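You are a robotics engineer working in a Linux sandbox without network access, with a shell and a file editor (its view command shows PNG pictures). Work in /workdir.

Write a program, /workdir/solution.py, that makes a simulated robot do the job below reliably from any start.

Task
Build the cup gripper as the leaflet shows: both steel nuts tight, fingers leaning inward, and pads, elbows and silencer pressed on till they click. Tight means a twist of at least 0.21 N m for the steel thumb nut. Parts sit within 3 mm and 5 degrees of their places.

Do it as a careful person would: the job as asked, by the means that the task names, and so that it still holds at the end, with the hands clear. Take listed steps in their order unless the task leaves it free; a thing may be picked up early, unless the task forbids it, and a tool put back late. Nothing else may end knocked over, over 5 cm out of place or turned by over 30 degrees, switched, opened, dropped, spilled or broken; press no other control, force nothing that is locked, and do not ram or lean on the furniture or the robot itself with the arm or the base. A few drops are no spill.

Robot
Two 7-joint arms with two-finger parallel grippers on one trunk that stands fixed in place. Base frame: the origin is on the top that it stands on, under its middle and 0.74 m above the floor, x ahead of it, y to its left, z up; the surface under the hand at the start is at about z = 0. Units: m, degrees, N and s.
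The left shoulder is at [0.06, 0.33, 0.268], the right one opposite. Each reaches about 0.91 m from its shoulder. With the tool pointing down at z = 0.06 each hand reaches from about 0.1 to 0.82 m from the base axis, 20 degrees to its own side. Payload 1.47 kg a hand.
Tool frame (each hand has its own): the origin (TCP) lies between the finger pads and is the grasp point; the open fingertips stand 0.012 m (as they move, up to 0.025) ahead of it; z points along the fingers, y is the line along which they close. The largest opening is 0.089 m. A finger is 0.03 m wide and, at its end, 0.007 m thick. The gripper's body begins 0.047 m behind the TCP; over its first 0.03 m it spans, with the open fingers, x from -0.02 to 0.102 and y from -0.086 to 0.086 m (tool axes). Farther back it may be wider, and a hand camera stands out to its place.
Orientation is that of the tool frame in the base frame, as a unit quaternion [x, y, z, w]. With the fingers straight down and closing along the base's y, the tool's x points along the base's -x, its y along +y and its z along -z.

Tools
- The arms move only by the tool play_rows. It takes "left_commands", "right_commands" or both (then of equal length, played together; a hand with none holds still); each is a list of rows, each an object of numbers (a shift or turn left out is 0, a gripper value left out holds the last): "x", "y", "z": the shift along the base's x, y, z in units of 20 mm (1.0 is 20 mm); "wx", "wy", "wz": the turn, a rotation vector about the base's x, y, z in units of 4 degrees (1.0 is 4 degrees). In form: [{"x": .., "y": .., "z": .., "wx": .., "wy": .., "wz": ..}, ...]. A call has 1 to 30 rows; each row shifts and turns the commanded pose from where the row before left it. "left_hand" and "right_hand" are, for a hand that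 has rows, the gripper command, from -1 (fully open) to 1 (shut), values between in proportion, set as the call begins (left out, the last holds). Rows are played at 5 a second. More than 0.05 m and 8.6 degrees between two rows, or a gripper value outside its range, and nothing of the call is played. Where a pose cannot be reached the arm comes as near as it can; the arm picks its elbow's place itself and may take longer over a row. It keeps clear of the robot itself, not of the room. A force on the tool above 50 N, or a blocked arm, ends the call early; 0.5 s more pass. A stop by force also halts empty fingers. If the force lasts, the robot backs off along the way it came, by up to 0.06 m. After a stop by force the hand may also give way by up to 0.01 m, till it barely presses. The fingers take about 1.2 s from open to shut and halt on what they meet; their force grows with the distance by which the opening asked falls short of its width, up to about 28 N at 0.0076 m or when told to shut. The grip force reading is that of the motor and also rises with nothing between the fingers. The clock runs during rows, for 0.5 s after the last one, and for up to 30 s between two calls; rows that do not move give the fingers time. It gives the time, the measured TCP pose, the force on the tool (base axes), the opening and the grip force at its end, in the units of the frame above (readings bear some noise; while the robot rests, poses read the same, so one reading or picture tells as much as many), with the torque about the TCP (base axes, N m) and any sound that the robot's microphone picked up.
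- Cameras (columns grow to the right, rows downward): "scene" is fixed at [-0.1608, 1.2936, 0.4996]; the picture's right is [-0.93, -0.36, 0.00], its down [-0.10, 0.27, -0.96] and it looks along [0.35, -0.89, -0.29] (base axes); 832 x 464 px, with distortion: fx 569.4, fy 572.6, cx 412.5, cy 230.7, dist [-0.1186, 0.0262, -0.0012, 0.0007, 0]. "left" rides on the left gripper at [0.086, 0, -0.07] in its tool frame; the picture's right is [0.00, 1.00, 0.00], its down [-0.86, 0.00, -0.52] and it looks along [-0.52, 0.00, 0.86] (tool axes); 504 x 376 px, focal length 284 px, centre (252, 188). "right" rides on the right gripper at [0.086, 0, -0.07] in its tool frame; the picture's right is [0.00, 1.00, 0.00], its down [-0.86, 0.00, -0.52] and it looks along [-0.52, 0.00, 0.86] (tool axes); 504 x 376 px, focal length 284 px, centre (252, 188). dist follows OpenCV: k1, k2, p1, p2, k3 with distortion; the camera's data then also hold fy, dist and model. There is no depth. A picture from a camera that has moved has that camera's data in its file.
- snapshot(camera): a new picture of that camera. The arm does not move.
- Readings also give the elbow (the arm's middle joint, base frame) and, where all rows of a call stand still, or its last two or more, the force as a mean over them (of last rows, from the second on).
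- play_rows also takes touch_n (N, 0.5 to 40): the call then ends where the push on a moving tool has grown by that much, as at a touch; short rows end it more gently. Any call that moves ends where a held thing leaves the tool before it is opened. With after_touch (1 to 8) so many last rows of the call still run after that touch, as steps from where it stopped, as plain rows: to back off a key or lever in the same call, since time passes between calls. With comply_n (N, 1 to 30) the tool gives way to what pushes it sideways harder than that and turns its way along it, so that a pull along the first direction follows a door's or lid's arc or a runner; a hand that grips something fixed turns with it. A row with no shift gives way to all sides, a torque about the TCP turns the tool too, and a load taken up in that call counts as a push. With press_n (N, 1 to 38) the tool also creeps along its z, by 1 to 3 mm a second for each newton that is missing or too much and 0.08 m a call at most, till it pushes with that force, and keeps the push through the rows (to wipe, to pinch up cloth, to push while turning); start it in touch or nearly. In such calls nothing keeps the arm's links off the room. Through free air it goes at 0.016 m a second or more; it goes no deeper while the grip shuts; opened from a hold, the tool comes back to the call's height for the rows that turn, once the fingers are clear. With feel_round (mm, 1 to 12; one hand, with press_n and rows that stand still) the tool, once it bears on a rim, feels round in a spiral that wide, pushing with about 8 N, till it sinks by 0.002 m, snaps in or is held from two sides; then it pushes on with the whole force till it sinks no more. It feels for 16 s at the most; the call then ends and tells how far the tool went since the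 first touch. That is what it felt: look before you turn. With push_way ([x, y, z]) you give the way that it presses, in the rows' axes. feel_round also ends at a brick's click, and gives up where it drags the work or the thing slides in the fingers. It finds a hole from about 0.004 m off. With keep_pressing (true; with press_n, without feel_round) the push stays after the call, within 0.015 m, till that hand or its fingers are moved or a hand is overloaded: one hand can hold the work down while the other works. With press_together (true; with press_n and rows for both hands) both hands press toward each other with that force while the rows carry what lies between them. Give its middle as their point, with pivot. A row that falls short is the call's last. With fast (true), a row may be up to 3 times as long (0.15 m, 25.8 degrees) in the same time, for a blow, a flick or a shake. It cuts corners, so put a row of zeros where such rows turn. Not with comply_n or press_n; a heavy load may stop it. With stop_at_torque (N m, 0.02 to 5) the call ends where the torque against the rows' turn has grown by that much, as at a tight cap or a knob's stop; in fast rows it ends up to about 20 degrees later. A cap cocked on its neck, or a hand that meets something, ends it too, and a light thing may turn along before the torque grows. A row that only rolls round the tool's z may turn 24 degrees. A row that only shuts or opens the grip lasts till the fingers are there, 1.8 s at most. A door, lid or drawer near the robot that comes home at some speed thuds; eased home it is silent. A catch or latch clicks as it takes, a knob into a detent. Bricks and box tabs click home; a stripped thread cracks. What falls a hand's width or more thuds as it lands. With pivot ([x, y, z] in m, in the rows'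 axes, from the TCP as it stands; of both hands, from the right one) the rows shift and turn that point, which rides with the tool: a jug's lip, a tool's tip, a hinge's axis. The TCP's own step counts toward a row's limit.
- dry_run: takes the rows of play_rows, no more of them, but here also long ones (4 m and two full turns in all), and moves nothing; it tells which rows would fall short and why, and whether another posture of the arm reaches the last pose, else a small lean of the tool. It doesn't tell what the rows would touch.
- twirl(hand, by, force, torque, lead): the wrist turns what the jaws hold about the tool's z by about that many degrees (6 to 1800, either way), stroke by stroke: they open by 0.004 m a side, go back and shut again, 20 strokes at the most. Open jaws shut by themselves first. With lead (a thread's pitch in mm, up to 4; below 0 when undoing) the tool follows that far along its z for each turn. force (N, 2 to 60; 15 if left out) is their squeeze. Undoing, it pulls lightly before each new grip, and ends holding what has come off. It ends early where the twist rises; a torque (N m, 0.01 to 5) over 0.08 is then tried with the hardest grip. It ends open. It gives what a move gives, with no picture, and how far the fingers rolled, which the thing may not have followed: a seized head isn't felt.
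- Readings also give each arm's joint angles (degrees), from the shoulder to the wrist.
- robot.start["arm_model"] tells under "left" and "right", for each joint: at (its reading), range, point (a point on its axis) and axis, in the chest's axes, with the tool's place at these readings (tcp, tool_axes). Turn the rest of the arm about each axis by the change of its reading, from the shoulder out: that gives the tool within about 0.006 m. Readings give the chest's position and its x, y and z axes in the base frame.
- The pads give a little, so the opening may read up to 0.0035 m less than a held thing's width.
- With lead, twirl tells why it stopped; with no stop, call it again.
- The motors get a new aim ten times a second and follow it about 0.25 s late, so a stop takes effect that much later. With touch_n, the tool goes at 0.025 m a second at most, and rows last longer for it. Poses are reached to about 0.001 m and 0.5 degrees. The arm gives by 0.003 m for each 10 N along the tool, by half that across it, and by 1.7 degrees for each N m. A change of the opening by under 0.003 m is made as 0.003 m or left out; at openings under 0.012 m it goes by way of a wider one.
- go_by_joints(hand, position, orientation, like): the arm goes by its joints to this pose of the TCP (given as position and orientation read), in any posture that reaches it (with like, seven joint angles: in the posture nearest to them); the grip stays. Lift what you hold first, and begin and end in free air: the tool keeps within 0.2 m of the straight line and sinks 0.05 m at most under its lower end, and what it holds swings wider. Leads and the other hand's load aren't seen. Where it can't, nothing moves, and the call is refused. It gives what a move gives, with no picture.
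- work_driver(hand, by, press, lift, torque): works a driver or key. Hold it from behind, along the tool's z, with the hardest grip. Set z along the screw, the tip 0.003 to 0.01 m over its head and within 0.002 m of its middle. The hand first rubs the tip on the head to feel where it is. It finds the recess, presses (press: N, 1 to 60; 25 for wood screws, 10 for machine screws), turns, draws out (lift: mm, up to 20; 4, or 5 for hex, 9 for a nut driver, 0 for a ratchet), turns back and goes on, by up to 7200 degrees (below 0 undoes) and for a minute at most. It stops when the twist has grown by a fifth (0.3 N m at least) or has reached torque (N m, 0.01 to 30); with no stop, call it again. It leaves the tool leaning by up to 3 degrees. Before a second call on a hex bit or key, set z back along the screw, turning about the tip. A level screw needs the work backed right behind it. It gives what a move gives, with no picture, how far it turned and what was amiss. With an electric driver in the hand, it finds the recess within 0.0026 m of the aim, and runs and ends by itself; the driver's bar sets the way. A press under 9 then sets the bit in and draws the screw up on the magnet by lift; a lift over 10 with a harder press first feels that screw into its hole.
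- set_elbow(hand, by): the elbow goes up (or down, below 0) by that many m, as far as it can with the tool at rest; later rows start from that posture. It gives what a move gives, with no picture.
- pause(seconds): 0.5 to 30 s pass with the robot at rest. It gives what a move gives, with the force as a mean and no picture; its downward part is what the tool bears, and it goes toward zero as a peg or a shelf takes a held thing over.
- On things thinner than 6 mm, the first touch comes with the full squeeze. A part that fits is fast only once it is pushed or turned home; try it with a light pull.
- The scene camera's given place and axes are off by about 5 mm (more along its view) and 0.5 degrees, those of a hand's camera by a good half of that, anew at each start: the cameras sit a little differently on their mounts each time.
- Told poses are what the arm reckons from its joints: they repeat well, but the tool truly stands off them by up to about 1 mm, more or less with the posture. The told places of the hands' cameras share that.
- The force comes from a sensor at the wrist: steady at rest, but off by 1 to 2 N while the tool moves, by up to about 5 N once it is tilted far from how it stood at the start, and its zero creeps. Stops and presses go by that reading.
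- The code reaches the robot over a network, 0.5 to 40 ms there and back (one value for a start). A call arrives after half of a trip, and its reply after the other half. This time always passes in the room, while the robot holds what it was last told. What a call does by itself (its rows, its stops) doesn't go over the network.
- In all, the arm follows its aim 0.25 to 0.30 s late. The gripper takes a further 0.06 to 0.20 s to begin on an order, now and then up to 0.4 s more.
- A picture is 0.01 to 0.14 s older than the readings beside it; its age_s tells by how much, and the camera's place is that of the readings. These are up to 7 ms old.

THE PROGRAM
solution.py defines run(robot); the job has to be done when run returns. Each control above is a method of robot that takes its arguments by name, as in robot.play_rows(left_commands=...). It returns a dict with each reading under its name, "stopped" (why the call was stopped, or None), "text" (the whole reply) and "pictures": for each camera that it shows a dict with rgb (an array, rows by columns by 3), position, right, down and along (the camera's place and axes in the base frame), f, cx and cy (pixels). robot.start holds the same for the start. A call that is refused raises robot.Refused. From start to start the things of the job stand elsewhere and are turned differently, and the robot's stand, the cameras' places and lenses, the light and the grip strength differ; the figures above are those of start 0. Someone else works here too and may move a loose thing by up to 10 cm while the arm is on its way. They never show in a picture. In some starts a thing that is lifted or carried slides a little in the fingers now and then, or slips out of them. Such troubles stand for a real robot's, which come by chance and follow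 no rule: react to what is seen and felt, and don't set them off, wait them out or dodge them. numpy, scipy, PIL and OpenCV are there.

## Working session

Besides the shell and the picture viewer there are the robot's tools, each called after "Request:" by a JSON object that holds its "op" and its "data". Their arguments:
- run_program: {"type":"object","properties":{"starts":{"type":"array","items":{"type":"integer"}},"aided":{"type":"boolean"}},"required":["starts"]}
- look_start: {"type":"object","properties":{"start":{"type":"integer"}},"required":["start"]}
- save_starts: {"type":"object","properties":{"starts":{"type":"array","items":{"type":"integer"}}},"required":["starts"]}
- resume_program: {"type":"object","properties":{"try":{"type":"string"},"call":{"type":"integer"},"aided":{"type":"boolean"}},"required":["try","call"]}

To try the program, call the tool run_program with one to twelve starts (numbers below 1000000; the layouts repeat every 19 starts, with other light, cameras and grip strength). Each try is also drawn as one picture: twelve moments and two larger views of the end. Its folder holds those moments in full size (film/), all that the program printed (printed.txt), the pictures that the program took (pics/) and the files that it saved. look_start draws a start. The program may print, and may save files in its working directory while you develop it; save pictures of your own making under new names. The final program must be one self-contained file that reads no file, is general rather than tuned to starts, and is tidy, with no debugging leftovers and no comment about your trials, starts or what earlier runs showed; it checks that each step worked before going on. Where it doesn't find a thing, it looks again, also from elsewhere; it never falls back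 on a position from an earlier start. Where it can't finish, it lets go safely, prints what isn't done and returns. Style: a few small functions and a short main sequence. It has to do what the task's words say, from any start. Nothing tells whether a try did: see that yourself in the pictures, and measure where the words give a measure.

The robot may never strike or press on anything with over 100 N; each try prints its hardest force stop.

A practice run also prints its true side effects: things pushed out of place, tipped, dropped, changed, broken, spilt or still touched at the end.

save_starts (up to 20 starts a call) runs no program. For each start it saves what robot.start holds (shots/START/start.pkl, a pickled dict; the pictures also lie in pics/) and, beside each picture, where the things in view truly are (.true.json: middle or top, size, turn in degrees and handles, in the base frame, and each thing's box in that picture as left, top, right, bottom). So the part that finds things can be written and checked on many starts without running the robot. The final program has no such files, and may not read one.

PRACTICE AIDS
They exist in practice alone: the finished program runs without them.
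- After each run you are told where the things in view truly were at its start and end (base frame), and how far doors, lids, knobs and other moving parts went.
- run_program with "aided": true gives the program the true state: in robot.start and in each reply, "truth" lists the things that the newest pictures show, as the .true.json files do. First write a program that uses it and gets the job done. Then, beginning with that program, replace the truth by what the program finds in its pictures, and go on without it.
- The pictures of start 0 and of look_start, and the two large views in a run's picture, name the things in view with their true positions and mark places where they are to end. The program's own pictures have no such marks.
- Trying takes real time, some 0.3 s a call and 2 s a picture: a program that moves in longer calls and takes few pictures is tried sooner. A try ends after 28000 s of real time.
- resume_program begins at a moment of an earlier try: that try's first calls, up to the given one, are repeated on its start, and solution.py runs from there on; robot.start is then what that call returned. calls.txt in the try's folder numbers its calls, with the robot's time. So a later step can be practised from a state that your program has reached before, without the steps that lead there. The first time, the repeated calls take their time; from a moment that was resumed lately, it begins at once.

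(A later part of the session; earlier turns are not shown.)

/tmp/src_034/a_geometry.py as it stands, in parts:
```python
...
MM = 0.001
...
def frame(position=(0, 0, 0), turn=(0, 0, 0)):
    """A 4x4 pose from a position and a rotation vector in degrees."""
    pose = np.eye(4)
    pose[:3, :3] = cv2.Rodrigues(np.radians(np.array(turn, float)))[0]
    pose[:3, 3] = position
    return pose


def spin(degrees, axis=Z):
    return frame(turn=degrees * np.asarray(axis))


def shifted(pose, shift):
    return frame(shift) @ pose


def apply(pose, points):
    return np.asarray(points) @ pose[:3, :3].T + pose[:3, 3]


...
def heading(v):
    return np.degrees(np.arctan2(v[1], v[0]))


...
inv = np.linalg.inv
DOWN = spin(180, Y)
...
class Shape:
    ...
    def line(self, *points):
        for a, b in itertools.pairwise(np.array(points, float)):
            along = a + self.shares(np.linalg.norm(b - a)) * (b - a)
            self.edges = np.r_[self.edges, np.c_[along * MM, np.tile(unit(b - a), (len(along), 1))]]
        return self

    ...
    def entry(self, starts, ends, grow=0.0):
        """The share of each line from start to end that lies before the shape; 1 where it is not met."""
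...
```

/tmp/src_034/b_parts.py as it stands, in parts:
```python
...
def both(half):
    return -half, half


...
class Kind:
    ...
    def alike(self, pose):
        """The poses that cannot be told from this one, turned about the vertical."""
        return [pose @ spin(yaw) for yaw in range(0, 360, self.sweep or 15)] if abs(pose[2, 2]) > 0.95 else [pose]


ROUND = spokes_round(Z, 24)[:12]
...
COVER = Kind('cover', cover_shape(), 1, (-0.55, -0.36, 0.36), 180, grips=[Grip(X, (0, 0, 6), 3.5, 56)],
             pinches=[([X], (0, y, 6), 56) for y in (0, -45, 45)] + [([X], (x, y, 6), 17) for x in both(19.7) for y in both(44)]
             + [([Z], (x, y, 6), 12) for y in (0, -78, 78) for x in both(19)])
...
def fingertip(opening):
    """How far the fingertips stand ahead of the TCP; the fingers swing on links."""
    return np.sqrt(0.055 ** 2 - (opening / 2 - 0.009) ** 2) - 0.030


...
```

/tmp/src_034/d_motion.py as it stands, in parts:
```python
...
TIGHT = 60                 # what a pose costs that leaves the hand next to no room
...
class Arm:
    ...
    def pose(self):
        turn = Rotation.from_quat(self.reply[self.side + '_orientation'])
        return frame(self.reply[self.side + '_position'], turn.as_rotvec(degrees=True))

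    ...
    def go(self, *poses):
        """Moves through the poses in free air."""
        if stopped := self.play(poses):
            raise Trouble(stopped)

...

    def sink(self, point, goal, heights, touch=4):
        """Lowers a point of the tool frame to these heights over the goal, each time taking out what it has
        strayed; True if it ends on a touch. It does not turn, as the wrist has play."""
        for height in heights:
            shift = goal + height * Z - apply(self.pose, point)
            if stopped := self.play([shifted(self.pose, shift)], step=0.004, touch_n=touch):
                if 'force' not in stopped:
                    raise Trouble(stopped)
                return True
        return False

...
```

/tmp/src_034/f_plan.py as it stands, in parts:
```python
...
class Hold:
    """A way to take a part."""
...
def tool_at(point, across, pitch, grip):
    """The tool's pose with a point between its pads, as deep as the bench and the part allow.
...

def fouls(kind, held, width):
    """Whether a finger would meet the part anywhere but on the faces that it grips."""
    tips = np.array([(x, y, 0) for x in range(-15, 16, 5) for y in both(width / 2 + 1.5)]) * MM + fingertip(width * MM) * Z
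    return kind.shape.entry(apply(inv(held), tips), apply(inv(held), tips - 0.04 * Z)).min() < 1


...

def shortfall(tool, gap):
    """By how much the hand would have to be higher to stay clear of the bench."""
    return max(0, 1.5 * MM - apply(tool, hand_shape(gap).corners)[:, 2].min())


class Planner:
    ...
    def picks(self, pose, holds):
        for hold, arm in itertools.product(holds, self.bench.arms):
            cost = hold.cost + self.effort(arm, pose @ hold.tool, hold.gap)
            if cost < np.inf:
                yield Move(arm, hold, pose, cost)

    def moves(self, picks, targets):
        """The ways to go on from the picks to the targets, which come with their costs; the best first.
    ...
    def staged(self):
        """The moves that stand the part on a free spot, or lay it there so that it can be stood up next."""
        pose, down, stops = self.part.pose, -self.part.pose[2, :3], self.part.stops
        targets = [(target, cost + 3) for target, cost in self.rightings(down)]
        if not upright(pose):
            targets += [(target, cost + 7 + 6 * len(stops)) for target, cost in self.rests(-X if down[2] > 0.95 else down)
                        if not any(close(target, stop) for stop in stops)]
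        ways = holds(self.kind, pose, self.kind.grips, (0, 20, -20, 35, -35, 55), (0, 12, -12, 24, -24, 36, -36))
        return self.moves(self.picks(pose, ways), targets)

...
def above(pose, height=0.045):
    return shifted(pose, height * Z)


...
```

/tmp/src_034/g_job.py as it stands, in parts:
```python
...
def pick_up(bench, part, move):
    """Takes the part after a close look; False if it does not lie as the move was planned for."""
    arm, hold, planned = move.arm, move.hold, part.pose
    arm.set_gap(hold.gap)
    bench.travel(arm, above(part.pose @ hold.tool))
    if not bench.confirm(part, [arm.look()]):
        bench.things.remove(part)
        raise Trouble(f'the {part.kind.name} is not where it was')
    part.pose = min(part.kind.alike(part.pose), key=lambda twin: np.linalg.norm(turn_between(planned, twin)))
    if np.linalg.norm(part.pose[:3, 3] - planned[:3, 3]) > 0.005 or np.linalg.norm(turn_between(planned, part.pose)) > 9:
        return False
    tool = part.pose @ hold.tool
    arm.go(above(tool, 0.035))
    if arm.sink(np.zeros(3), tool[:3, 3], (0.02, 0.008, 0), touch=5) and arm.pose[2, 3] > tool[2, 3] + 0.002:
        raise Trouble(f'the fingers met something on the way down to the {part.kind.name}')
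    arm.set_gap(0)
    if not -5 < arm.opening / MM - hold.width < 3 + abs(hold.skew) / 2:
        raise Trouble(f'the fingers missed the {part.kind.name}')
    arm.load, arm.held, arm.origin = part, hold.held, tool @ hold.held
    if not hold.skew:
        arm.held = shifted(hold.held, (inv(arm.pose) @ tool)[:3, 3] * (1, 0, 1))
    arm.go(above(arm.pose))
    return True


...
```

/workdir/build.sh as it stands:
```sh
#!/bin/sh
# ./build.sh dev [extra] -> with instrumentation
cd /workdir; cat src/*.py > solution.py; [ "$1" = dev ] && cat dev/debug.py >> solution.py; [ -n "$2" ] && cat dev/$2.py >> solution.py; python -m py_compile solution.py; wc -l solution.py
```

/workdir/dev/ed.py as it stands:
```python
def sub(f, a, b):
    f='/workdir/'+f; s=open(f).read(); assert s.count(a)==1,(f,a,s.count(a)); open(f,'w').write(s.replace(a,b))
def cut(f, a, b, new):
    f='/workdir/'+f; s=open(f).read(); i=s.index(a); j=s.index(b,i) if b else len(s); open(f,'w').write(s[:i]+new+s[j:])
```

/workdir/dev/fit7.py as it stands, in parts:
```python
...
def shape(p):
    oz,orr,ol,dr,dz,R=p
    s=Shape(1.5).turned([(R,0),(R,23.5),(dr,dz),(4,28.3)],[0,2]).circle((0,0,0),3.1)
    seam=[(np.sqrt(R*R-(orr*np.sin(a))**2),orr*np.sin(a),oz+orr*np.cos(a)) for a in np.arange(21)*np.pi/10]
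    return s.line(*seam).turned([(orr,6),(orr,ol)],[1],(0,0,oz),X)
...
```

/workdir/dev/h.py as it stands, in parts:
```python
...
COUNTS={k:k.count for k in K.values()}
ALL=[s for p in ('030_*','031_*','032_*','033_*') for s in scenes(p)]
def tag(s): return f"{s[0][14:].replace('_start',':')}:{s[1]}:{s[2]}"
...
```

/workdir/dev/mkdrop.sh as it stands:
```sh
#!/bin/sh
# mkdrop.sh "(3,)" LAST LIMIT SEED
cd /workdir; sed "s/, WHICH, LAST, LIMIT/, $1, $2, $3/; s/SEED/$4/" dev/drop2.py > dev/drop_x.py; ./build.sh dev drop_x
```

```bash
cd /workdir; for s in 59 64 44; do echo "######## $s"; grep -E "DROP|TRUTH|move |TROUBLE|RESULT|confirm|'touch_n': 5" runs/034_start$s/log.txt | sed -E 's/ pick \[.*//; s/\| stopped.*//; s/^\[ *[0-9.]+ c/[c/' | cut -c1-150 | awk '/RESULT right jaw|RESULT piston/{print; next} {print}' > /tmp/l_$s.txt; done; sed -n '/DROP left jaw/,$p' /tmp/l_59.txt; echo; echo '#### 64'; sed -n '/DROP right jaw/,$p' /tmp/l_64.txt
```

```text
######## 59
######## 64
######## 44

#### 64
[c242] DROP right jaw [ -9.8 -46.1  77.8]
[c299] TRUTH v64 jaw [ -3.9 -44.8  57.1] tilt 0 yaw -65.0 | [-128.  -174.8   21.4] tilt 0 yaw 2.0
[c301] move jaw [ 303.2 -159.9   57.2] left stage [ 145.5 -106.     0. ] up=True w22 pitch -0 skew 0 cost 3.4
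[c306]   v82 confirm jaw True 0.46 [-0.1 -1.2  0.2] [-0.   0.   0.3]
[c324] move jaw [ 142.  -104.    20.2] left FINAL w22 pitch -0 skew 0 cost 0.0
[c328]   v83 confirm jaw True 0.53 [-0.8  0.8 -0.5] [-0.  -0.   0.4]
[c348] RESULT right jaw True
[c353] move jaw [ 178.7 -290.7   20.4] right stage [ 422.  -337.5    0. ] up=True w22 pitch -35 skew 0 cost 7.0
[c357]   v86 confirm jaw True 0.50 [-0.1  0.4 -0.2] [-0.   0.   0.4]
[c377] move jaw [ 420.  -334.    20.2] right FINAL w22 pitch -0 skew 0 cost 0.0
[c381]   v87 confirm jaw True 0.53 [0.6 0.  0.3] [-0.  -0.   0.2]
[c390] DROP left jaw [ 49.  -11.8  78. ]
[c447] TRUTH v88 jaw [  0.3 -40.9  45.2] tilt 0 yaw -90.0 | [  65.3 -110.8   13.1] tilt 103 yaw -28.0
[c449] move jaw [ 371.7 -226.1   12.7] right ROUGH [311.3  90.5  17.2] up=False w41 pitch -0 skew 13 cost 68.8
[c453]   v106 confirm jaw True 0.42 [ 0.4  0.9 -0.2] [ 0.   0.  -0.6]
[c459] TROUBLE in pick_up the fingers missed the jaw
[c512] move jaw [ 374.7 -220.7   12.6] left ROUGH [ 136.2 -123.2   17.2] up=False w41 pitch -0 skew 13 cost 69.1
[c517]   v125 confirm jaw True 0.41 [ 0.3 -1.2  0.4] [0.  0.  0.8]
[c523] TROUBLE in pick_up the fingers missed the jaw
[c577] move jaw [ 375.4 -217.9   13.1] right ROUGH [305.8  81.4  17.2] up=False w11 pitch -0 skew 13 cost 69.5
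[c581]   v144 confirm jaw True 0.42 [ 1.  -0.6  0. ] [ 0.  -0.   1.7]
[c648] move jaw [289.2  98.8  12.4] right stage [158.3  88.   17.2] up=False w30 pitch -0 skew 0 cost 13.9
[c653]   v163 confirm jaw True 0.42 [0.  0.8 0.4] [-0.  -0.  -0.1]
[c672] move jaw [178.   92.   12.4] right stage [208.7 104.    3.5] up=True w30 pitch 55 skew 0 cost 8.6
[c677]   v164 confirm jaw True 0.38 [-0.6 -0.   0. ] [0.  0.  0.7]
[c697] move jaw [208.7 100.   20.2] right FINAL w22 pitch -0 skew 0 cost 0.0
[c701]   v165 confirm jaw True 0.54 [-3.5 -0.7  0.3] [0.  0.  0.4]
[c721] RESULT left jaw True
[c723] move cover [ 425.9 -152.7    5.3] right stage [292.   98.   -0.9] up=True w56 pitch 35 skew 24 cost 12.0
[c728]   v168 confirm cover True 0.80 [0.2 0.3 1.2] [-0.   0.  -0.1]
[c735] TROUBLE in pick_up stopped in row 3 (right hand): the held thing left the tool; the commanded pose is now the measured one
[c789] move cover [ 421.8 -154.7    5.7] left stage [292.   96.   -0.9] up=True w56 pitch 35 skew 12 cost 6.5
[c794]   v187 confirm cover True 0.73 [-0.6 -0.8  0.4] [-0. -0. -0.]
[c815] move cover [292.   96.    5.9] right FINAL w56 pitch -0 skew 0 cost 0.0
[c820]   v188 confirm cover True 0.76 [1.3 1.9 0.6] [  0.1   0.1 174.8]
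[c828] DROP cover [ 9.1 67.1 90.5]
[c885] TRUTH v189 cover [52.4 54.2 23.4] tilt 41 yaw 90.0
[c885] TROUBLE in choose_move no arm can carry the cover
[c931] TROUBLE in choose_move no arm can carry the cover
[c977] TROUBLE in choose_move no arm can carry the cover
[c1023] TROUBLE in choose_move no arm can carry the cover
[c1025] RESULT cover False
```

```bash
cd /workdir; sed -n '/DROP right jaw/,$p' /tmp/l_44.txt | grep -B3 -E "TROUBLE" | cut -c1-140; cat dev/t45.py dev/t46.py | cut -c1-260
```

```text
[c588] move jaw [320.5 118.3  12.3] left stage [421.3 265.1  17.2] up=False w30 pitch -0 skew 12 cost 20.4
[c593]   v126 confirm jaw True 0.43 [-0.1 -0.  -0.1] [0.  0.1 0.2]
[c595]     play_rows {'touch_n': 5} pos [305.8 116.7  52.5] F [0.0, 0.1, 1.2] open 0.05 
[c595] TROUBLE in pick_up the fingers met something on the way down to the jaw
--
[c718] move jaw [ 473.4 -185.6   12.6] left stage [ 469.3 -184.     3.5] up=True w30 pitch 55 skew -24 cost 14.4
[c723]   v164 confirm jaw True 0.43 [-0.8 -1.   0. ] [ 0.   0.  -0.3]
[c727]     play_rows {'touch_n': 5} pos [ 450.6 -194.6   33.7] F [-0.4, -1.4, 0.1] open 0.0559 
[c727] TROUBLE in pick_up the fingers met something on the way down to the jaw
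--
[c1000] TRUTH v209 cover [79.6 -5.9  5.5] tilt 0 yaw 82.0
[c1002] move cover [336.   79.8   6.6] left stage [376.  190.   -0.9] up=True w56 pitch 55 skew -24 cost 15.6
[c1007]   v227 confirm cover True 0.72 [-0.2 -1.1  0.9] [-0.  0.  0.]
[c1014] TROUBLE in pick_up stopped in row 3 (left hand): the held thing left the tool; the commanded pose is now the measured one
[c1068] move cover [334.9  79.4   6.3] left stage [378.  158.   -0.9] up=True w56 pitch 55 skew -12 cost 18.9
[c1073]   v246 confirm cover True 0.71 [-0.  -1.   0.9] [-0.1  0.   0. ]
[c1080] TROUBLE in pick_up stopped in row 3 (left hand): the held thing left the tool; the commanded pose is now the measured one
"""offline: recover + choose_move on the forced-drop scenes"""
exec(open('/workdir/dev/h.py').read())
s16=open('/workdir/dev/t16.py').read(); exec(s16[s16.index('class Fake'):s16.index('for s in map')])
tilt=lambda t: np.degrees(np.arccos(np.clip(t.pose[2,2],-1,1)))
for i in eval(sys.argv[1]):
    s=ALL[i]; b,views,kind,c=setup(s)
    if not c: continue
    name=re.findall(r'DROP ([a-z ]+) \[',open(s[0]+'/log.txt').read().split(f'TRUTH v{s[1]} ')[0])[-1]; step=[x for x in STEPS if x.name==name][0]
    b.robot=Fake(); b.arms=[Arm(b.robot,'left'),Arm(b.robot,'right')]
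    for a in b.arms: put(a,a.home)
    slot=step.ideal(b); known=[b.stand]+b.things; t0=time.time(); f=f'/tmp/rec_{i}.pkl'
    if len(sys.argv)>2:
        found,b.clutter=load(f); found=[Thing(kind,*x) for x in found]
    else:
        plan=Plan(views); n=len(known); kind.count=len(of_kind(known,kind))+len(c)
        for _ in c: known+=recover(kind,plan,known,b.fringe,[slot])
        found=known[n:]; b.clutter=plan.clutter(known); pickle.dump(([(t.pose,t.score,t.stray) for t in found],b.clutter),open(f,'wb'))
    b.things+=found; t1=time.time()
    out=' '.join(f"[off {min(np.linalg.norm(t.middle-x['centre']) for x in c)*1000:.1f} t{tilt(t):.0f} {t.score:.2f}{' STRAY'*t.stray}]" for t in found)
    try:
        part,mv=choose_move(b,found,slot); h=mv.hold
        plan=f"{'FINAL' if apart(mv.target,slot)<MM else 'ROUGH' if h.rough else 'U' if upright(mv.target) else 'L'} w{h.width} p{np.degrees(np.arcsin((part.pose@h.tool)[2,0])):.0f} s{h.skew:.0f} c{mv.cost:.0f}"
    except Trouble: plan='!!!! no carry'
    except IndexError: plan='!!!! NOT FOUND'
    print(i,tag(s),'/'.join(f"t{x['tilt']}" for x in c),out,plan,f'{t1-t0:.0f}s {time.time()-t1:.0f}s',flush=True)
exec(open('/workdir/dev/h.py').read())
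s16=open('/workdir/dev/t16.py').read(); exec(s16[s16.index('class Fake'):s16.index('for s in map')])
tiles=[]
for i in eval(sys.argv[1]):
    s=ALL[i]; b,views,kind,c=setup(s); b.robot=Fake(); b.arms=[Arm(b.robot,'left'),Arm(b.robot,'right')]
    found,b.clutter=load(f'/tmp/rec_{i}.pkl'); part=Thing(kind,*found[0]); b.things.append(part)
    g=b.ground(part,stand=True); m=np.clip(g.tops/0.13,0,1)**0.5*255
    a=np.dstack([m,m,np.maximum(m,255*(heights([part])>0))]).astype('uint8'); a[...,1]=np.maximum(a[...,1],200*(b.clutter>0)); ij=cell_of(part.middle)
    a=cv2.resize(a[ij[0]-45:ij[0]+45,ij[1]-45:ij[1]+45],None,fx=4,fy=4,interpolation=cv2.INTER_NEAREST)
    v=best_views(views,part.middle)[0]; u=v.project(part.middle); r=v.scale(part.middle)*0.09
    M=np.array([[r/180,0,u[0]-r],[0,r/180,u[1]-r]]); p=cv2.warpAffine(v.picture['rgb'][:,:,::-1].copy(),M,(360,360),flags=cv2.INTER_CUBIC|cv2.WARP_INVERSE_MAP)
    tiles.append(np.vstack([a,(255*(p/255)**0.6).astype('uint8')]))
    H=list(rough_holds(kind,part.pose)); best=[]
    for h in H:
        t=part.pose@h.tool; cloud=hand_shape(h.gap).cloud; pts=apply(t,cloud); d=g.layers[3][cell_of(pts)]-pts[:,2]+0.05*np.maximum(-cloud[:,2],0)
        best.append((round(d.max()*1000,1),h.width,(cloud[d.argmax()]*1000).round().tolist(),[round(a.strain(t),1) for a in b.arms]))
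    print(i,part.middle,len(H),sorted(best)[:3])
cv2.imwrite('/tmp/a.png',np.hstack(tiles))
```

```bash
cd /workdir; sed -n '/DROP right jaw/,$p' /tmp/l_59.txt | grep -v confirm | cut -c1-150 | head -34; cat dev/plan19.sh; cat dev/scene.py | cut -c1-200 | head -40
```

```text
[c348] DROP right jaw [ 23.7 -75.4  88.2]
[c404] TRUTH v82 jaw [ 70.4 -61.   12.5] tilt 103 yaw -94.0 | [-218.7 -212.7   20.9] tilt 0 yaw -157.0
[c406] move jaw [  87.1 -527.3   20.5] right stage [ 248. -690.    0.] up=True w22 pitch -35 skew 0 cost 4.7
[c431] move jaw [ 244.  -690.    20.2] right FINAL w22 pitch -0 skew 0 cost 0.3
[c455] RESULT right jaw True
[c457] move jaw [ 376.7 -375.2   12.7] right stage [ 326.9 -533.3   17.1] up=False w30 pitch -0 skew 36 cost 28.7
[c463]     play_rows {'touch_n': 5} pos [ 392.2 -380.4   51.7] F [0.3, -0.1, 1.1] open 0.0629 
[c463] TROUBLE in pick_up the fingers met something on the way down to the jaw
[c513] move jaw [ 376.6 -375.4   13.1] right stage [ 297.1 -670.7   17.1] up=False w30 pitch -0 skew 36 cost 32.3
[c519]     play_rows {'touch_n': 5} pos [ 390.7 -380.5   52.1] F [0.9, -0.3, 0.3] open 0.0624 
[c519] TROUBLE in pick_up the fingers met something on the way down to the jaw
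[c569] move jaw [ 376.7 -375.4   13.4] right stage [ 295.1 -670.7   17.1] up=False w30 pitch 20 skew 36 cost 32.9
[c575]     play_rows {'touch_n': 5} pos [ 394.3 -379.2   54.3] F [0.5, 0.1, 0.3] open 0.0624 
[c575] TROUBLE in pick_up the fingers met something on the way down to the jaw
[c625] move jaw [ 377.1 -375.5   12.4] right stage [ 295.1 -670.7   17.1] up=False w30 pitch -20 skew 36 cost 40.4
[c631]     play_rows {'touch_n': 5} pos [ 393.9 -378.7   54.6] F [0.7, 0.2, 0.9] open 0.0624 
[c631] TROUBLE in pick_up the fingers met something on the way down to the jaw
[c681] move jaw [ 376.7 -375.6   12.9] right stage [ 326.9 -533.3   17.1] up=False w30 pitch -0 skew 36 cost 43.7
[c687]     play_rows {'touch_n': 5} pos [ 392.1 -380.4   51.5] F [0.7, -0.2, 0.9] open 0.0629 
[c687] TROUBLE in pick_up the fingers met something on the way down to the jaw
[c691] RESULT left jaw False
[c695] move cover [ 407.  -253.9    6.7] right FINAL w56 pitch -0 skew 0 cost 0.4
[c707] DROP cover [52.  26.5 89.4]
[c763] TRUTH v182 cover [75.5 29.9 21.4] tilt 37 yaw -77.0
[c763] TROUBLE in choose_move no arm can carry the cover
[c809] TROUBLE in choose_move no arm can carry the cover
[c855] TROUBLE in choose_move no arm can carry the cover
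[c901] TROUBLE in choose_move no arm can carry the cover
[c903] RESULT cover False
#!/bin/bash
cd /workdir; export OMP_NUM_THREADS=1 OPENBLAS_NUM_THREADS=1
(python dev/t16.py 22 0 2 20 23 24 25 26 27 > /tmp/a.txt 2>&1 &  python dev/t16.py 28 29 30 31 32 33 34 35 36 37 > /tmp/b.txt 2>&1; wait); cat /tmp/a.txt /tmp/b.txt | grep -v FINAL | awk '/^start/ {printf "\n%s:", $2; next} /!!/ {printf " FAIL %s;", $0; next} {s=$0; sub(/\[[^]]*\] \[[^]]*\] [0-9]+s$/,"",s); gsub(/ +/," ",s); sub(/stage \[[^]]*\]/,"",s); sub(/right |left /,"",s); sub(/True/,"U",s); sub(/False/,"L",s); sub(/ w.* c/,"",s); sub(/ [lr] /,"",s); printf "%s;", s}' | sed 's/  */ /g'
"""dev/scene.py RUN... : crops round the fallen part for each forced drop"""
import sys,re
src=open('/workdir/dev/off.py').read().replace('[a-c]_','[a-z]_'); exec(src)
K={k.name:k for k in NAMES.values()}
def scenes(pattern):
    for f in sorted(glob.glob(f'/workdir/runs/{pattern}/log.txt')):
        for m in re.finditer(r'TRUTH v(\d+) (\w+)',open(f).read()): yield f[:-8],int(m[1]),m[2]
def scene(run,n0):
    D=[load(f'{run}/v{n:03d}.pkl') for n in range(n0,n0+18)]; arms={k:FakeArm(k) for k in ('left','right')}; views=[]
    for d in D:
        a=arms[d['side']]; a.pose=d['tool']; a.opening=d['opening']; a.mount=d['mount']; views.append(View(a,d['pic']))
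    T={}
    for d in D:
        for t in d['truth'] or []: T[(t['name'],*t['centre'])]=t
    return views,D,list(T.values())
def fallen(name,D,T):
    d=D[0]; known=[Thing(K[k],p,s) for k,p,s in d['things']]; built=[known[i] for i in d['built']]
    c=[t for t in T if NAMES.get(t['name']) is K[name]]
    c=[t for t in c if not any(k.kind is K[name] and np.linalg.norm(k.middle-t['centre'])<0.006 for k in known)] or c
    return known,built,c[0] if c else None
if __name__=='__main__':
    rows=[]
    for pat in sys.argv[1:]:
      for run,n0,name in scenes(pat):
        views,D,T=scene(run,n0); known,built,t=fallen(name,D,T)
        if not t: continue
        c=np.array(t['centre']); tiles=[]
        for v in [best_views(views,c,12)[i] for i in (0,2)]:
            u=v.project(c); r=v.scale(c)*(0.15 if name=='cover' else 0.07)
            M=np.array([[r/80,0,u[0]-r],[0,r/80,u[1]-r]]); a=cv2.warpAffine(v.picture['rgb'][:,:,::-1].copy(),M,(160,160),flags=cv2.INTER_CUBIC|cv2.WARP_INVERSE_MAP)
            tiles.append((255*(a/255)**0.6).astype('uint8'))
        a=np.hstack(tiles); cv2.putText(a,f"{run[14:].replace('_start',':')} v{n0} {name} t{t['tilt']}",(2,12),0,0.42,(0,255,255),1); rows.append(a)
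    while len(rows)%4: rows.append(rows[0]*0)
    cv2.imwrite('/tmp/scene.png',np.vstack([np.hstack(rows[i:i+4]) for i in range(0,len(rows),4)]))
```

```bash
cd /workdir; cat > /tmp/e.py <<'EOF'
exec(open('/workdir/dev/ed.py').read())
f='src/f_plan.py'
cut(f,'def fouls(','def shortfall(','''def fouls(kind, held, width, way=-Z):
    """Whether the tips of fingers that stand round this width would meet the part as they come from that way."""
    tips = np.array([(x, y, 0) for x in range(-15, 16, 5) for y in both(width / 2 + 1.5)]) * MM + fingertip(width * MM) * Z
    return kind.shape.entry(apply(inv(held), tips), apply(inv(held), tips + 0.04 * way)).min() < 1


def holds(kind, pose, grips, pitches, skews=(0,)):
    """The ways to take a part with fingers that close along a level line."""
    twins = kind.alike(pose)
    turns = [(0, 0)] if len(twins) > 2 else list(itertools.product((0, 180), skews))
    for twin, (rank, grip) in itertools.product(twins, enumerate(grips)):
        across, point = twin[:3, :3] @ grip.across, apply(twin, np.array(grip.point) * MM)
        if abs(across[2]) < 0.22 and point[2] > 0.005:
            for pitch, (flip, skew) in itertools.product(pitches, turns):
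                square, tool = (tool_at(point, heading(across) + flip + turn, pitch, grip) for turn in (0, skew))
                gap, cost = grip.width + 14 + abs(skew) // 2, rank + abs(pitch) / 40 + abs(skew) / 6 + (skew / 26) ** 6
                blocked = skew and any(fouls(kind, inv(tool) @ twin, gap - 7, way) for way in (-Z, tool[2, :3]))
                if not blocked and not fouls(kind, inv(square) @ twin, grip.width):
                    yield Hold(inv(pose) @ tool, inv(square) @ twin, grip.width, gap, skew, cost)


def pinchings(kind, pose):
    """The frames of a part's pinches, for fingers that close level or along the pinch: with width, skew and cost."""
    for rank, (lines, point, width) in enumerate(kind.pinches):
        for across in np.array(lines) @ pose[:3, :3].T:
            slope = np.degrees(np.arcsin(np.clip(across[2], -1, 1)))
            level = frame(apply(pose, np.array(point) * MM), heading(across) * Z)
            if abs(slope) < (8 if lines is ROUND else 35):
                yield level, width, abs(slope), rank / 2 + abs(slope) / 6
            if 15 < abs(slope) < 55 and lines is not ROUND:
                yield level @ spin(-slope, Y), width, 0, rank / 2 + abs(slope) / 10


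def rough_holds(kind, pose):
    """The ways to take a part however it lies: at any of its pinches, and with any spot of the pads."""
    ways = itertools.product((-90, 90), (0, 10, -10, 20, -20, 35), (0, 6, -6, 11, -11), (9, 4, 2), (16, 8))
    for (pinch, width, skew, cost), (flip, pitch, along, depth, spare) in itertools.product(pinchings(kind, pose), ways):
        tool = pinch @ spin(flip) @ DOWN @ spin(pitch, Y) @ frame((along * MM, 0, depth * MM - fingertip(width * MM)))
        held, gap = inv(tool) @ pose, round(width + spare + skew / 3)
        clears_palm = apply(held, kind.shape.corners)[:, 2].min() > -0.04
        if clears_palm and not shortfall(tool, width) and not fouls(kind, held, gap - 8):
            cost += TIGHT + abs(pitch) / 20 + abs(along) / 5 + 8 / depth + 24 / spare
            yield Hold(inv(pose) @ tool, held, width, gap, skew, cost, rough=True)


''')
sub(f,'''        ways = holds(self.kind, pose, self.kind.grips, (0, 20, -20, 35, -35, 55), (0, 12, -12, 24, -24, 36, -36))
        return self.moves(self.picks(pose, ways), targets)''','''        skews = (0,) if self.kind is COVER else (0, 12, -12, 24, -24, 36, -36)     # a small part swivels in the fingers
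        return self.moves(self.picks(pose, holds(self.kind, pose, self.kind.grips, (0, 20, -20, 35, -35, 55), skews)), targets)''')
f='src/g_job.py'
sub(f,'''    arm.go(above(tool, 0.035))
    if arm.sink(np.zeros(3), tool[:3, 3], (0.02, 0.008, 0), touch=5) and''','''    up = -tool[:3, 2] if hold.rough else Z
    arm.go(shifted(tool, 0.035 * up))
    if arm.sink(np.zeros(3), tool[:3, 3], (0.02, 0.008, 0), 5, up) and''')
sub(f,'''    if not -5 < arm.opening / MM - hold.width <''','''    if not -max(5, hold.rough * hold.width / 3) < arm.opening / MM - hold.width <''')
f='src/d_motion.py'
sub(f,'heights, touch=4):','heights, touch=4, up=Z):')
sub(f,'goal + height * Z - apply','goal + height * up - apply')
EOF
python /tmp/e.py; sed -i "s/'033_\*')/'033_*','034_*')/" dev/h.py; cat dev/ed.py; export OMP_NUM_THREADS=1 OPENBLAS_NUM_THREADS=1; python - <<'EOF'
import sys
exec(open('/workdir/dev/h.py').read())
print([(i,tag(s)) for i,s in enumerate(ALL) if i>90])
EOF
```

```text
def sub(f, a, b):
    f='/workdir/'+f; s=open(f).read(); assert s.count(a)==1,(f,a,s.count(a)); open(f,'w').write(s.replace(a,b))
def cut(f, a, b, new):
    f='/workdir/'+f; s=open(f).read(); i=s.index(a); j=s.index(b,i) if b else len(s); open(f,'w').write(s[:i]+new+s[j:])
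[(91, '034:44:21:piston'), (92, '034:44:65:jaw'), (93, '034:44:108:jaw'), (94, '034:44:190:cover'), (95, '034:44:209:cover'), (96, '034:46:20:piston'), (97, '034:46:42:jaw'), (98, '034:46:65:jaw'), (99, '034:46:106:cover'), (100, '034:46:125:cover'), (101, '034:48:20:piston'), (102, '034:48:45:jaw'), (103, '034:48:88:jaw'), (104, '034:48:111:cover'), (105, '034:48:130:cover'), (106, '034:54:21:piston'), (107, '034:54:68:jaw'), (108, '034:54:94:jaw'), (109, '034:54:137:cover'), (110, '034:54:175:cover'), (111, '034:59:20:piston'), (112, '034:59:82:jaw'), (113, '034:59:182:cover'), (114, '034:60:20:piston'), (115, '034:60:62:jaw'), (116, '034:60:159:jaw'), (117, '034:60:182:cover'), (118, '034:60:240:cover'), (119, '034:64:20:piston'), (120, '034:64:64:jaw'), (121, '034:64:88:jaw'), (122, '034:64:189:cover'), (123, '034:94:20:piston'), (124, '034:94:43:jaw'), (125, '034:94:87:jaw'), (126, '034:94:111:cover'), (127, '034:94:149:cover')]
```

```bash
cd /workdir; time dev/plan19.sh
```

```text
22: jaw U5.6 ; nut U9.0 ; silencer U10.1 ; elbow U9.1 ; elbow L15.9 ; elbow U8.8 ;
0: silencer L12.9 ; silencer U8.0 ; elbow L15.3 ; elbow U8.8 ; elbow L19.9 ; elbow U8.8 ; finger U5.2 ; pad U5.5 ;
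2: nut U4.3 ; nut U5.8 ; silencer U13.4 ; elbow U16.0 ; elbow L14.9 ; elbow U9.6 ;
20: piston U4.5 ; jaw U6.5 ; silencer U10.2 ; elbow L15.9 ; elbow U8.7 ; elbow L18.4 ; elbow U8.6 ; pad U10.0 ;
23: jaw U4.3 ; jaw U5.5 ; silencer U10.7 ; elbow L14.3 ; elbow U8.9 ; elbow L22.1 ; elbow U9.0 ; pad U6.2 ;
24: nut U4.1 ; silencer U10.5 ; elbow L14.7 ; elbow U8.4 ; elbow L15.3 ; elbow U8.6 ;
25: piston U3.9 ; silencer U13.1 ; elbow L14.5 ; elbow U8.7 ; elbow L19.6 ; elbow U9.3 ;
26: jaw U6.6 ; silencer L17.6 ; silencer U7.0 ; elbow U8.8 ; elbow L13.9 ; elbow U8.6 ; pad U4.8 ;
27: jaw U6.1 ; silencer L12.7 ; silencer U7.4 ; elbow L14.2 ; elbow U8.8 ; elbow L15.0 ; elbow U9.7 ;
28: nut U4.3 ; silencer U10.1 ; elbow L14.3 ; elbow U8.6 ; elbow L18.1 ; elbow U8.6 ; finger U5.4 ; pad U5.0 ;
29: silencer L33.3 ; silencer U7.4 ; elbow L15.0 ; elbow U8.9 ; elbow L18.3 ; elbow U8.8 ; finger U4.4 ; finger U8.2 ;
30: jaw U7.1 ; jaw U9.6 ; silencer U7.4 ; elbow U12.3 ; elbow L14.7 ; elbow U8.6 ; finger U6.5 ;
31: silencer U7.8 ; elbow U12.0 ; elbow L14.0 ; elbow U8.7 ; finger U4.3 ;
32: jaw U5.2 ; jaw U8.1 ; silencer U7.2 ; elbow U10.1 ; elbow L29.0 ; elbow U9.1 ; finger U17.4 ;
33: silencer L13.9 ; silencer U7.1 ; elbow U9.5 ; elbow L13.9 ; elbow U8.5 ;
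34: nut U4.1 ; silencer L11.3 ; silencer U7.2 ; elbow U9.9 ; elbow U13.8 ;
35: piston U5.0 ; jaw U7.2 ; jaw U7.5 ; nut U4.1 ; nut U4.2 ; silencer L25.3 ; silencer U7.1 ; elbow L14.8 ; elbow U9.0 ; elbow L15.5 ; elbow U9.0 ;
36: jaw U5.6 ; silencer L12.3 ; silencer U7.4 ; elbow L14.9 ; elbow U8.7 ; elbow L23.0 ; elbow U9.6 ; pad U12.1 ;
37: jaw U5.1 ; silencer L11.5 ; silencer U7.2 ; elbow L15.0 ; elbow U8.5 ; elbow L19.9 ; elbow U9.1 ;
real	4m46.317s
user	8m51.635s
sys	0m6.931s
```

```bash
cd /workdir; export OMP_NUM_THREADS=1 OPENBLAS_NUM_THREADS=1; (python dev/t45.py "[112,113,115,121,122]" > /tmp/a.txt 2>&1 & python dev/t45.py "[93,95,117,118,126,127,109]" > /tmp/b.txt 2>&1; wait); cat /tmp/a.txt /tmp/b.txt
```

```text
112 034:59:82:jaw t103 [off 0.9 t103 0.49] ROUGH w63 p10 s0 c68 18s 3s
113 034:59:182:cover t37 [off 1.7 t144 0.48 STRAY] ROUGH w17 p-0 s0 c68 52s 2s
115 034:60:62:jaw t136 [off 8.7 t137 0.54 STRAY] ROUGH w63 p-0 s2 c67 72s 4s
121 034:64:88:jaw t103 [off 0.4 t103 0.42] ROUGH w41 p-0 s13 c68 129s 4s
122 034:64:189:cover t41 [off 0.9 t138 0.68 STRAY] ROUGH w17 p15 s0 c72 65s 3s
93 034:44:108:jaw t103 [off 0.9 t103 0.42] L w30 p-0 s12 c20 177s 1s
95 034:44:209:cover t0 [off 1.0 t0 0.77] FINAL w56 p-0 s0 c60 8s 1s
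117 034:60:182:cover t180 [off 1.7 t0 0.72] ROUGH w17 p-0 s0 c66 7s 1s
118 034:60:240:cover t180 [off 1.0 t0 0.74] ROUGH w17 p-0 s0 c66 8s 1s
126 034:94:111:cover t0 [off 0.7 t0 0.67] ROUGH w17 p-0 s0 c66 7s 1s
127 034:94:149:cover t40 [off 2.0 t37 0.35 STRAY] ROUGH w56 p-0 s0 c67 64s 5s
109 034:54:137:cover t0 [off 0.7 t0 0.70] ROUGH w17 p-0 s0 c66 8s 1s
```

```bash
cd /workdir; cp /tmp/a.txt /tmp/a_old.txt; cat > /tmp/e.py <<'EOF'
exec(open('/workdir/dev/ed.py').read())
f='src/f_plan.py'
cut(f,'def fouls(','def holds(','''def fouls(kind, held, widths, ways=(-Z,), margin=0.0):
    """Whether fingertips just outside these widths would meet the part as they come from these ways of the tool frame."""
    tips = np.array([(x, y, fingertip(widths[0] * MM) / MM)
                     for x in range(-15, 16, 5) for width in widths for y in both(width / 2 + 1.5)]) * MM
    back = inv(held)
    return any(kind.shape.entry(apply(back, tips), apply(back, tips + 0.04 * way), margin).min() < 1 for way in ways)


def grazes(kind, held, gap, ways=(-Z,)):
    """Whether the open fingers would all but touch the part on their way in."""
    return fouls(kind, held, (gap - 3, gap + 12), ways, 1.5 * MM)


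''')
sub(f,'''                blocked = skew and any(fouls(kind, inv(tool) @ twin, gap - 7, way) for way in (-Z, tool[2, :3]))
                if not blocked and not fouls(kind, inv(square) @ twin, grip.width):
                    yield Hold(inv(pose) @ tool, inv(square) @ twin, grip.width, gap, skew, cost)
''','''                held = inv(square) @ twin
                if not fouls(kind, held, [grip.width]) and not grazes(kind, inv(tool) @ twin, gap, (-Z, tool[2, :3])):
                    yield Hold(inv(pose) @ tool, held, grip.width, gap, skew, cost)
''')
sub(f,'not fouls(kind, held, gap - 8):','not grazes(kind, held, gap):')
EOF
python /tmp/e.py; export OMP_NUM_THREADS=1 OPENBLAS_NUM_THREADS=1;  python dev/t45.py "[112,113,115,121,122,93,95,117,118,126,127,109]" c; dev/plan19.sh
```

```text
112 034:59:82:jaw t103 [off 0.9 t103 0.49] ROUGH w63 p10 s0 c68 0s 3s
113 034:59:182:cover t37 [off 1.7 t144 0.48 STRAY] ROUGH w17 p-0 s0 c68 0s 2s
115 034:60:62:jaw t136 [off 8.7 t137 0.54 STRAY] ROUGH w63 p-0 s2 c67 0s 5s
121 034:64:88:jaw t103 [off 0.4 t103 0.42] ROUGH w41 p-0 s13 c68 0s 4s
122 034:64:189:cover t41 [off 0.9 t138 0.68 STRAY] ROUGH w17 p25 s0 c75 0s 3s
93 034:44:108:jaw t103 [off 0.9 t103 0.42] ROUGH w63 p-0 s0 c67 0s 4s
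95 034:44:209:cover t0 [off 1.0 t0 0.77] FINAL w56 p-0 s0 c60 0s 1s
117 034:60:182:cover t180 [off 1.7 t0 0.72] ROUGH w17 p-0 s0 c66 0s 1s
118 034:60:240:cover t180 [off 1.0 t0 0.74] ROUGH w17 p-0 s0 c66 0s 2s
126 034:94:111:cover t0 [off 0.7 t0 0.67] ROUGH w17 p-0 s0 c66 0s 1s
127 034:94:149:cover t40 [off 2.0 t37 0.35 STRAY] ROUGH w56 p-0 s0 c67 0s 6s
109 034:54:137:cover t0 [off 0.7 t0 0.70] ROUGH w17 p-0 s0 c66 0s 1s

22: jaw U5.6 ; nut U9.0 ; silencer U10.1 ; elbow U9.1 ; elbow L15.9 ; elbow U8.8 ;
0: silencer L12.9 ; silencer U8.0 ; elbow L15.3 ; elbow U8.8 ; elbow L19.9 ; elbow U8.8 ; finger U5.2 ; pad U5.5 ;
2: nut U4.3 ; nut U5.8 ; silencer U13.4 ; elbow U16.0 ; elbow L14.9 ; elbow U9.6 ;
20: piston U4.5 ; jaw U6.5 ; silencer U10.2 ; elbow L15.9 ; elbow U8.7 ; elbow L18.4 ; elbow U8.6 ; pad U10.0 ;
23: jaw U4.3 ; jaw U5.5 ; silencer U10.7 ; elbow L14.3 ; elbow U8.9 ; elbow L22.1 ; elbow U9.0 ; pad U6.2 ;
24: nut U4.1 ; silencer U10.5 ; elbow L14.7 ; elbow U8.4 ; elbow L15.3 ; elbow U8.6 ;
25: piston U3.9 ; silencer U13.1 ; elbow L14.5 ; elbow U8.7 ; elbow L19.6 ; elbow U9.3 ;
26: jaw U6.6 ; silencer L17.6 ; silencer U7.0 ; elbow U8.8 ; elbow L13.9 ; elbow U8.6 ; pad U4.8 ;
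27: jaw U6.1 ; silencer L12.7 ; silencer U7.4 ; elbow L14.2 ; elbow U8.8 ; elbow L15.0 ; elbow U9.7 ;
28: nut U4.3 ; silencer U10.1 ; elbow L14.3 ; elbow U8.6 ; elbow L18.1 ; elbow U8.6 ; finger U5.4 ; pad U5.0 ;
29: silencer L33.3 ; silencer U7.4 ; elbow L15.0 ; elbow U8.9 ; elbow L18.3 ; elbow U8.8 ; finger U4.4 ; finger U8.2 ;
30: jaw U7.1 ; jaw U9.6 ; silencer U7.4 ; elbow U12.3 ; elbow L14.7 ; elbow U8.6 ; finger U6.5 ;
31: silencer U7.8 ; elbow U12.0 ; elbow L14.0 ; elbow U8.7 ; finger U4.3 ;
32: jaw U5.2 ; jaw U8.1 ; silencer U7.2 ; elbow U10.1 ; elbow L29.0 ; elbow U9.1 ; finger U17.4 ;
33: silencer L13.9 ; silencer U7.1 ; elbow U9.5 ; elbow L13.9 ; elbow U8.5 ;
34: nut U4.1 ; silencer L11.3 ; silencer U7.2 ; elbow U9.9 ; elbow U13.8 ;
35: piston U5.0 ; jaw U7.2 ; jaw U7.5 ; nut U4.1 ; nut U4.2 ; silencer L25.3 ; silencer U7.1 ; elbow L14.8 ; elbow U9.0 ; elbow L15.5 ; elbow U9.0 ;
36: jaw U5.6 ; silencer L12.3 ; silencer U7.4 ; elbow L14.9 ; elbow U8.7 ; elbow L23.0 ; elbow U9.6 ; pad U12.1 ;
37: jaw U5.1 ; silencer L11.5 ; silencer U7.2 ; elbow L15.0 ; elbow U8.5 ; elbow L19.9 ; elbow U9.1 ;
```

```bash
cd /workdir; grep -n "_WHICH, _LAST\|default_rng" dev/drop_x.py | cut -c1-200; cat dev/t24.py | cut -c1-220; export OMP_NUM_THREADS=1 OPENBLAS_NUM_THREADS=1; (for k in JAW FINGER NUT; do timeout 250 python dev/t24.py $k; done > /tmp/a.txt 2>&1 & for k in ELBOW PAD PISTON SILENCER; do timeout 200 python dev/t24.py $k; done > /tmp/b.txt 2>&1; wait); cat /tmp/a.txt /tmp/b.txt | cut -c1-200
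```

```text
3:_engage0, _dropped, _WHICH, _LAST, _LIMIT = engage, [], (0,1,2,3), 3, 4
7:    _rng = _rng or np.random.default_rng(int(bench.robot.start['pictures']['left']['rgb'].sum()) + 11)
import sys
src=open('/workdir/dev/t16.py').read(); exec(src[:src.index('for s in map')])
K={k.name:k for k in NAMES.values()}
# every kind in every fallen attitude, on the bench of run 022_30
d=load('/workdir/runs/022_start30/v060.pkl')
for kind in [K[n] for n in sys.argv[1:]]:
  for down in kind.tumbles+kind.downs*(kind in (ELBOW,SILENCER)):
   for yaw in (0,100):
    b=Bench(Fake()); b.things=[Thing(K[k],p,s) for k,p,s in d['things']]; b.built=[b.things[i] for i in d['built']]; b.fringe=fringe(true_things(truth(load(surveys()[30]))))
    for a in b.arms: put(a,a.home)
    step=[s for s in STEPS if s.kind is kind][-1]
    n=STEPS.index(step)
    b.things=[t for t in b.things if t not in b.built[n+1:] and not (t.kind is NUT and t not in b.built)]; b.built=b.built[:n+1]
    for st in STEPS[len(b.built)-1:n]: t=Thing(st.kind,st.ideal(b)); b.built.append(t); b.things.append(t)
    part=Thing(kind,frame((0.363,-0.127,0),yaw*Z)@kind.rest(down)); b.things.append(part); print(kind.name,np.array(down),yaw,end=': ')
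    for k in range(5):
        t=time.time()
        try: part,mv=choose_move(b,[part],step.slot(b)); final=apart(mv.target,step.slot(b))<MM
        except Trouble as e: print('  !!',e,end=''); break
        h=mv.hold; tip=fingertip(h.width*MM); g=np.array([(x,0,tip/MM-z) for x in np.arange(-14,14.1,1) for z in np.arange(0.5,35,1)])*MM
        y=(1-part.kind.shape.entry(apply(inv(h.held),g+0.03*Y),apply(inv(h.held),g))); c=g[y>y.max()-0.3/30]/MM
        print(f'[patch {np.ptp(c[:,0]):.0f}x{np.ptp(c[:,2]):.0f} n{len(c)} half {y.max()*30:.1f}]',end=' ')
        print(f'tilt{np.degrees(np.arccos(mv.target[2,2])):.0f}','F' if final else 'U' if upright(mv.target) else 'L',f'w{mv.hold.width} p{np.degrees(np.arcsin((part.pose@mv.hold.tool)[2,0])):.0f} s{mv.hold.skew} c{mv.co
        part.pose=levelled(mv.target) if mv.target[2,2]>0.6 else mv.target; part.stops+=(mv.target,)
        if final: break
    print()
Traceback (most recent call last):
  File "/workdir/dev/t24.py", line 6, in <module>
    for kind in [K[n] for n in sys.argv[1:]]:
                 ~^^^
KeyError: 'JAW'
Traceback (most recent call last):
  File "/workdir/dev/t24.py", line 6, in <module>
    for kind in [K[n] for n in sys.argv[1:]]:
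                 ~^^^
KeyError: 'FINGER'
Traceback (most recent call last):
  File "/workdir/dev/t24.py", line 6, in <module>
    for kind in [K[n] for n in sys.argv[1:]]:
                 ~^^^
KeyError: 'NUT'
Traceback (most recent call last):
  File "/workdir/dev/t24.py", line 6, in <module>
    for kind in [K[n] for n in sys.argv[1:]]:
                 ~^^^
KeyError: 'ELBOW'
Traceback (most recent call last):
  File "/workdir/dev/t24.py", line 6, in <module>
    for kind in [K[n] for n in sys.argv[1:]]:
                 ~^^^
KeyError: 'PAD'
Traceback (most recent call last):
  File "/workdir/dev/t24.py", line 6, in <module>
    for kind in [K[n] for n in sys.argv[1:]]:
                 ~^^^
KeyError: 'PISTON'
Traceback (most recent call last):
  File "/workdir/dev/t24.py", line 6, in <module>
    for kind in [K[n] for n in sys.argv[1:]]:
                 ~^^^
KeyError: 'SILENCER'
```

```bash
cd /workdir; export OMP_NUM_THREADS=1 OPENBLAS_NUM_THREADS=1; (timeout 500 python dev/t24.py jaw finger nut > /tmp/a.txt 2>&1 & timeout 500 python dev/t24.py elbow pad piston silencer > /tmp/b.txt 2>&1; wait); cat /tmp/a.txt /tmp/b.txt | sed -E 's/\[patch[^]]*\] //g; s/tilt[0-9]+ //g; s/ +/ /g' | cut -c1-130; dev/mkdrop.sh "(0,1,2,3)" 3 4 11
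```

```text
jaw [0. 1. 0.24] 0: L w30 p-0 s0.0 c65.1 3s; L w30 p-0 s0.0 c65.1 3s; L w30 p-0 s0.0 c65.1 3s; L w30 p-0 s0.0 c65.1 3s; L w30 p-0 
jaw [0. 1. 0.24] 100: L w30 p-0 s0.0 c65.1 3s; L w30 p-0 s0.0 c65.1 3s; L w30 p-0 s0.0 c65.1 3s; L w30 p-0 s0.0 c65.1 3s; L w30 p-
jaw [ 0. -1. 0.24] 0: L w30 p-0 s0.0 c65.1 3s; L w30 p-0 s0.0 c65.1 3s; L w30 p-0 s0.0 c65.1 3s; L w30 p-0 s0.0 c65.1 3s; L w30 p-
jaw [ 0. -1. 0.24] 100: L w30 p-0 s0.0 c65.1 3s; L w30 p-0 s0.0 c65.1 3s; L w30 p-0 s0.0 c65.1 3s; L w30 p-0 s0.0 c65.1 3s; L w30 
jaw [-1. 0. 0.54] 0: L w30 p-35 s0 c9.4 3s; F w22 p-0 s0 c0.2 0s; 
jaw [-1. 0. 0.54] 100: L w30 p-35 s0 c9.6 3s; F w22 p-0 s0 c0.1 0s; 
jaw [1. 0. 0.83] 0: L w30 p-0 s0 c15.1 3s; L w30 p-35 s0 c9.1 3s; F w22 p-0 s0 c0.0 0s; 
jaw [1. 0. 0.83] 100: L w30 p-35 s0 c9.2 3s; F w22 p-0 s0 c0.0 0s; 
finger [0. 1. 0.] 0: U w17 p55 s0 c5.7 2s; F w22 p-0 s0 c0.0 0s; 
finger [0. 1. 0.] 100: L w30 p20 s0 c12.2 2s; U w17 p55 s0 c5.7 2s; F w22 p-0 s0 c0.0 0s; 
finger [-0. -1. -0.] 0: U w17 p55 s12 c10.6 2s; F w22 p-0 s0 c0.0 0s; 
finger [-0. -1. -0.] 100: L w30 p-0 s0 c11.6 2s; U w17 p55 s0 c5.6 2s; F w22 p-0 s0 c0.0 0s; 
finger [ 1. 0. -0.06] 0: U w22 p35 s0 c4.7 2s; F w22 p-0 s0 c0.0 0s; 
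finger [ 1. 0. -0.06] 100: U w22 p-20 s0 c3.9 2s; F w22 p-0 s0 c0.0 0s; 
finger [-1. 0. 0.34] 0: L w22 p-20 s0 c7.7 3s; F w22 p-0 s0 c0.0 0s; 
finger [-1. 0. 0.34] 100: U w22 p-35 s0 c6.5 3s; F w22 p-0 s0 c0.5 0s; 
nut [0. 0. 1.] 0: L w30 p-35 s0 c22.2 5s; U w30 p-35 s0 c4.3 6s; F w30 p-0 s0 c0.0 0s; 
nut [0. 0. 1.] 100: L w30 p-35 s0 c22.2 5s; U w30 p-35 s0 c4.3 6s; F w30 p-0 s0 c0.0 0s; 
nut [1. 0. 0.] 0: L w30 p-0 s0 c8.1 6s; U w30 p-35 s0 c4.1 6s; F w30 p-0 s0 c0.0 0s; 
nut [1. 0. 0.] 100: U w30 p-35 s0 c4.2 6s; F w30 p-0 s0 c0.0 0s; 
nut [ 1. 0. -0.59] 0: U w30 p-0 s0 c3.0 6s; F w30 p-0 s0 c0.0 0s; 
nut [ 1. 0. -0.59] 100: U w30 p-0 s0 c3.3 7s; F w30 p-0 s0 c0.0 0s; 
elbow [-0. -0. -1.] 0: F w16 p-0 s0 c3.4 0s; 
elbow [-0. -0. -1.] 100: F w16 p-0 s0 c3.1 0s; 
elbow [0. 0. 1.] 0: L w16 p55 s12 c35.8 4s; U w16 p55 s0 c8.5 5s; F w16 p-0 s0 c3.0 0s; 
elbow [0. 0. 1.] 100: L w16 p55 s12 c23.0 4s; U w16 p55 s0 c7.9 5s; F w16 p-0 s0 c3.0 0s; 
elbow [-1. -0. -0.] 0: L w16 p-0 s0 c11.7 5s; U w16 p55 s0 c7.7 5s; F w16 p-0 s0 c3.1 0s; 
elbow [-1. -0. -0.] 100: U w16 p-35 s0 c11.8 6s; F w16 p-0 s0 c3.1 0s; 
elbow [0.19 1. 0. ] 0: U w25 p55 s0 c8.9 4s; F w16 p-0 s0 c3.0 0s; 
elbow [0.19 1. 0. ] 100: L w25 p-0 s0 c13.8 4s; U w25 p55 s0 c8.7 3s; F w16 p-0 s0 c3.0 0s; 
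elbow [ 0.19 -1. 0. ] 0: U w25 p55 s12 c13.6 4s; F w16 p-0 s0 c3.0 0s; 
elbow [ 0.19 -1. 0. ] 100: L w25 p-0 s0 c13.8 4s; U w25 p55 s0 c8.8 3s; F w16 p-0 s0 c3.0 0s; 
pad [1. 0. 0.] 0: L w22 p-0 s0 c9.1 4s; U w22 p-35 s0 c5.1 4s; F w22 p-0 s0 c1.0 0s; 
pad [1. 0. 0.] 100: U w22 p-35 s0 c5.4 4s; F w22 p-0 s0 c1.0 0s; 
pad [0. 0. 1.] 0: L w22 p-35 s0 c22.5 4s; U w22 p-35 s0 c5.2 5s; F w22 p-0 s0 c1.0 0s; 
pad [0. 0. 1.] 100: L w22 p-35 s0 c22.5 4s; U w22 p-35 s0 c5.2 5s; F w22 p-0 s0 c1.0 0s; 
piston [1. 0. 0.27] 0: L w12 p-0 s0 c8.8 4s; U w12 p55 s0 c4.7 4s; F w12 p-0 s0 c0.0 0s; 
piston [1. 0. 0.27] 100: U w12 p55 s0 c5.6 4s; F w12 p-0 s0 c0.0 0s; 
silencer [-0. -0. -1.] 0: F w20 p-0 s0 c3.0 0s; 
silencer [-0. -0. -1.] 100: F w20 p-0 s0 c3.0 0s; 
silencer [0. 0. 1.] 0: L w20 p-35 s0 c22.4 5s; U w20 p-35 s0 c7.2 6s; F w20 p-0 s0 c3.0 0s; 
silencer [0. 0. 1.] 100: L w20 p-35 s0 c22.4 6s; U w20 p-35 s0 c7.2 6s; F w20 p-0 s0 c3.0 0s; 
silencer [1. 0. 0.] 0: L w20 p-0 s0 c11.1 5s; U w20 p-35 s0 c7.1 4s; F w20 p-0 s0 c3.0 0s; 
silencer [1. 0. 0.] 100: U w20 p-35 s0 c7.2 4s; F w20 p-0 s0 c3.0 0s; 
1815 solution.py
```

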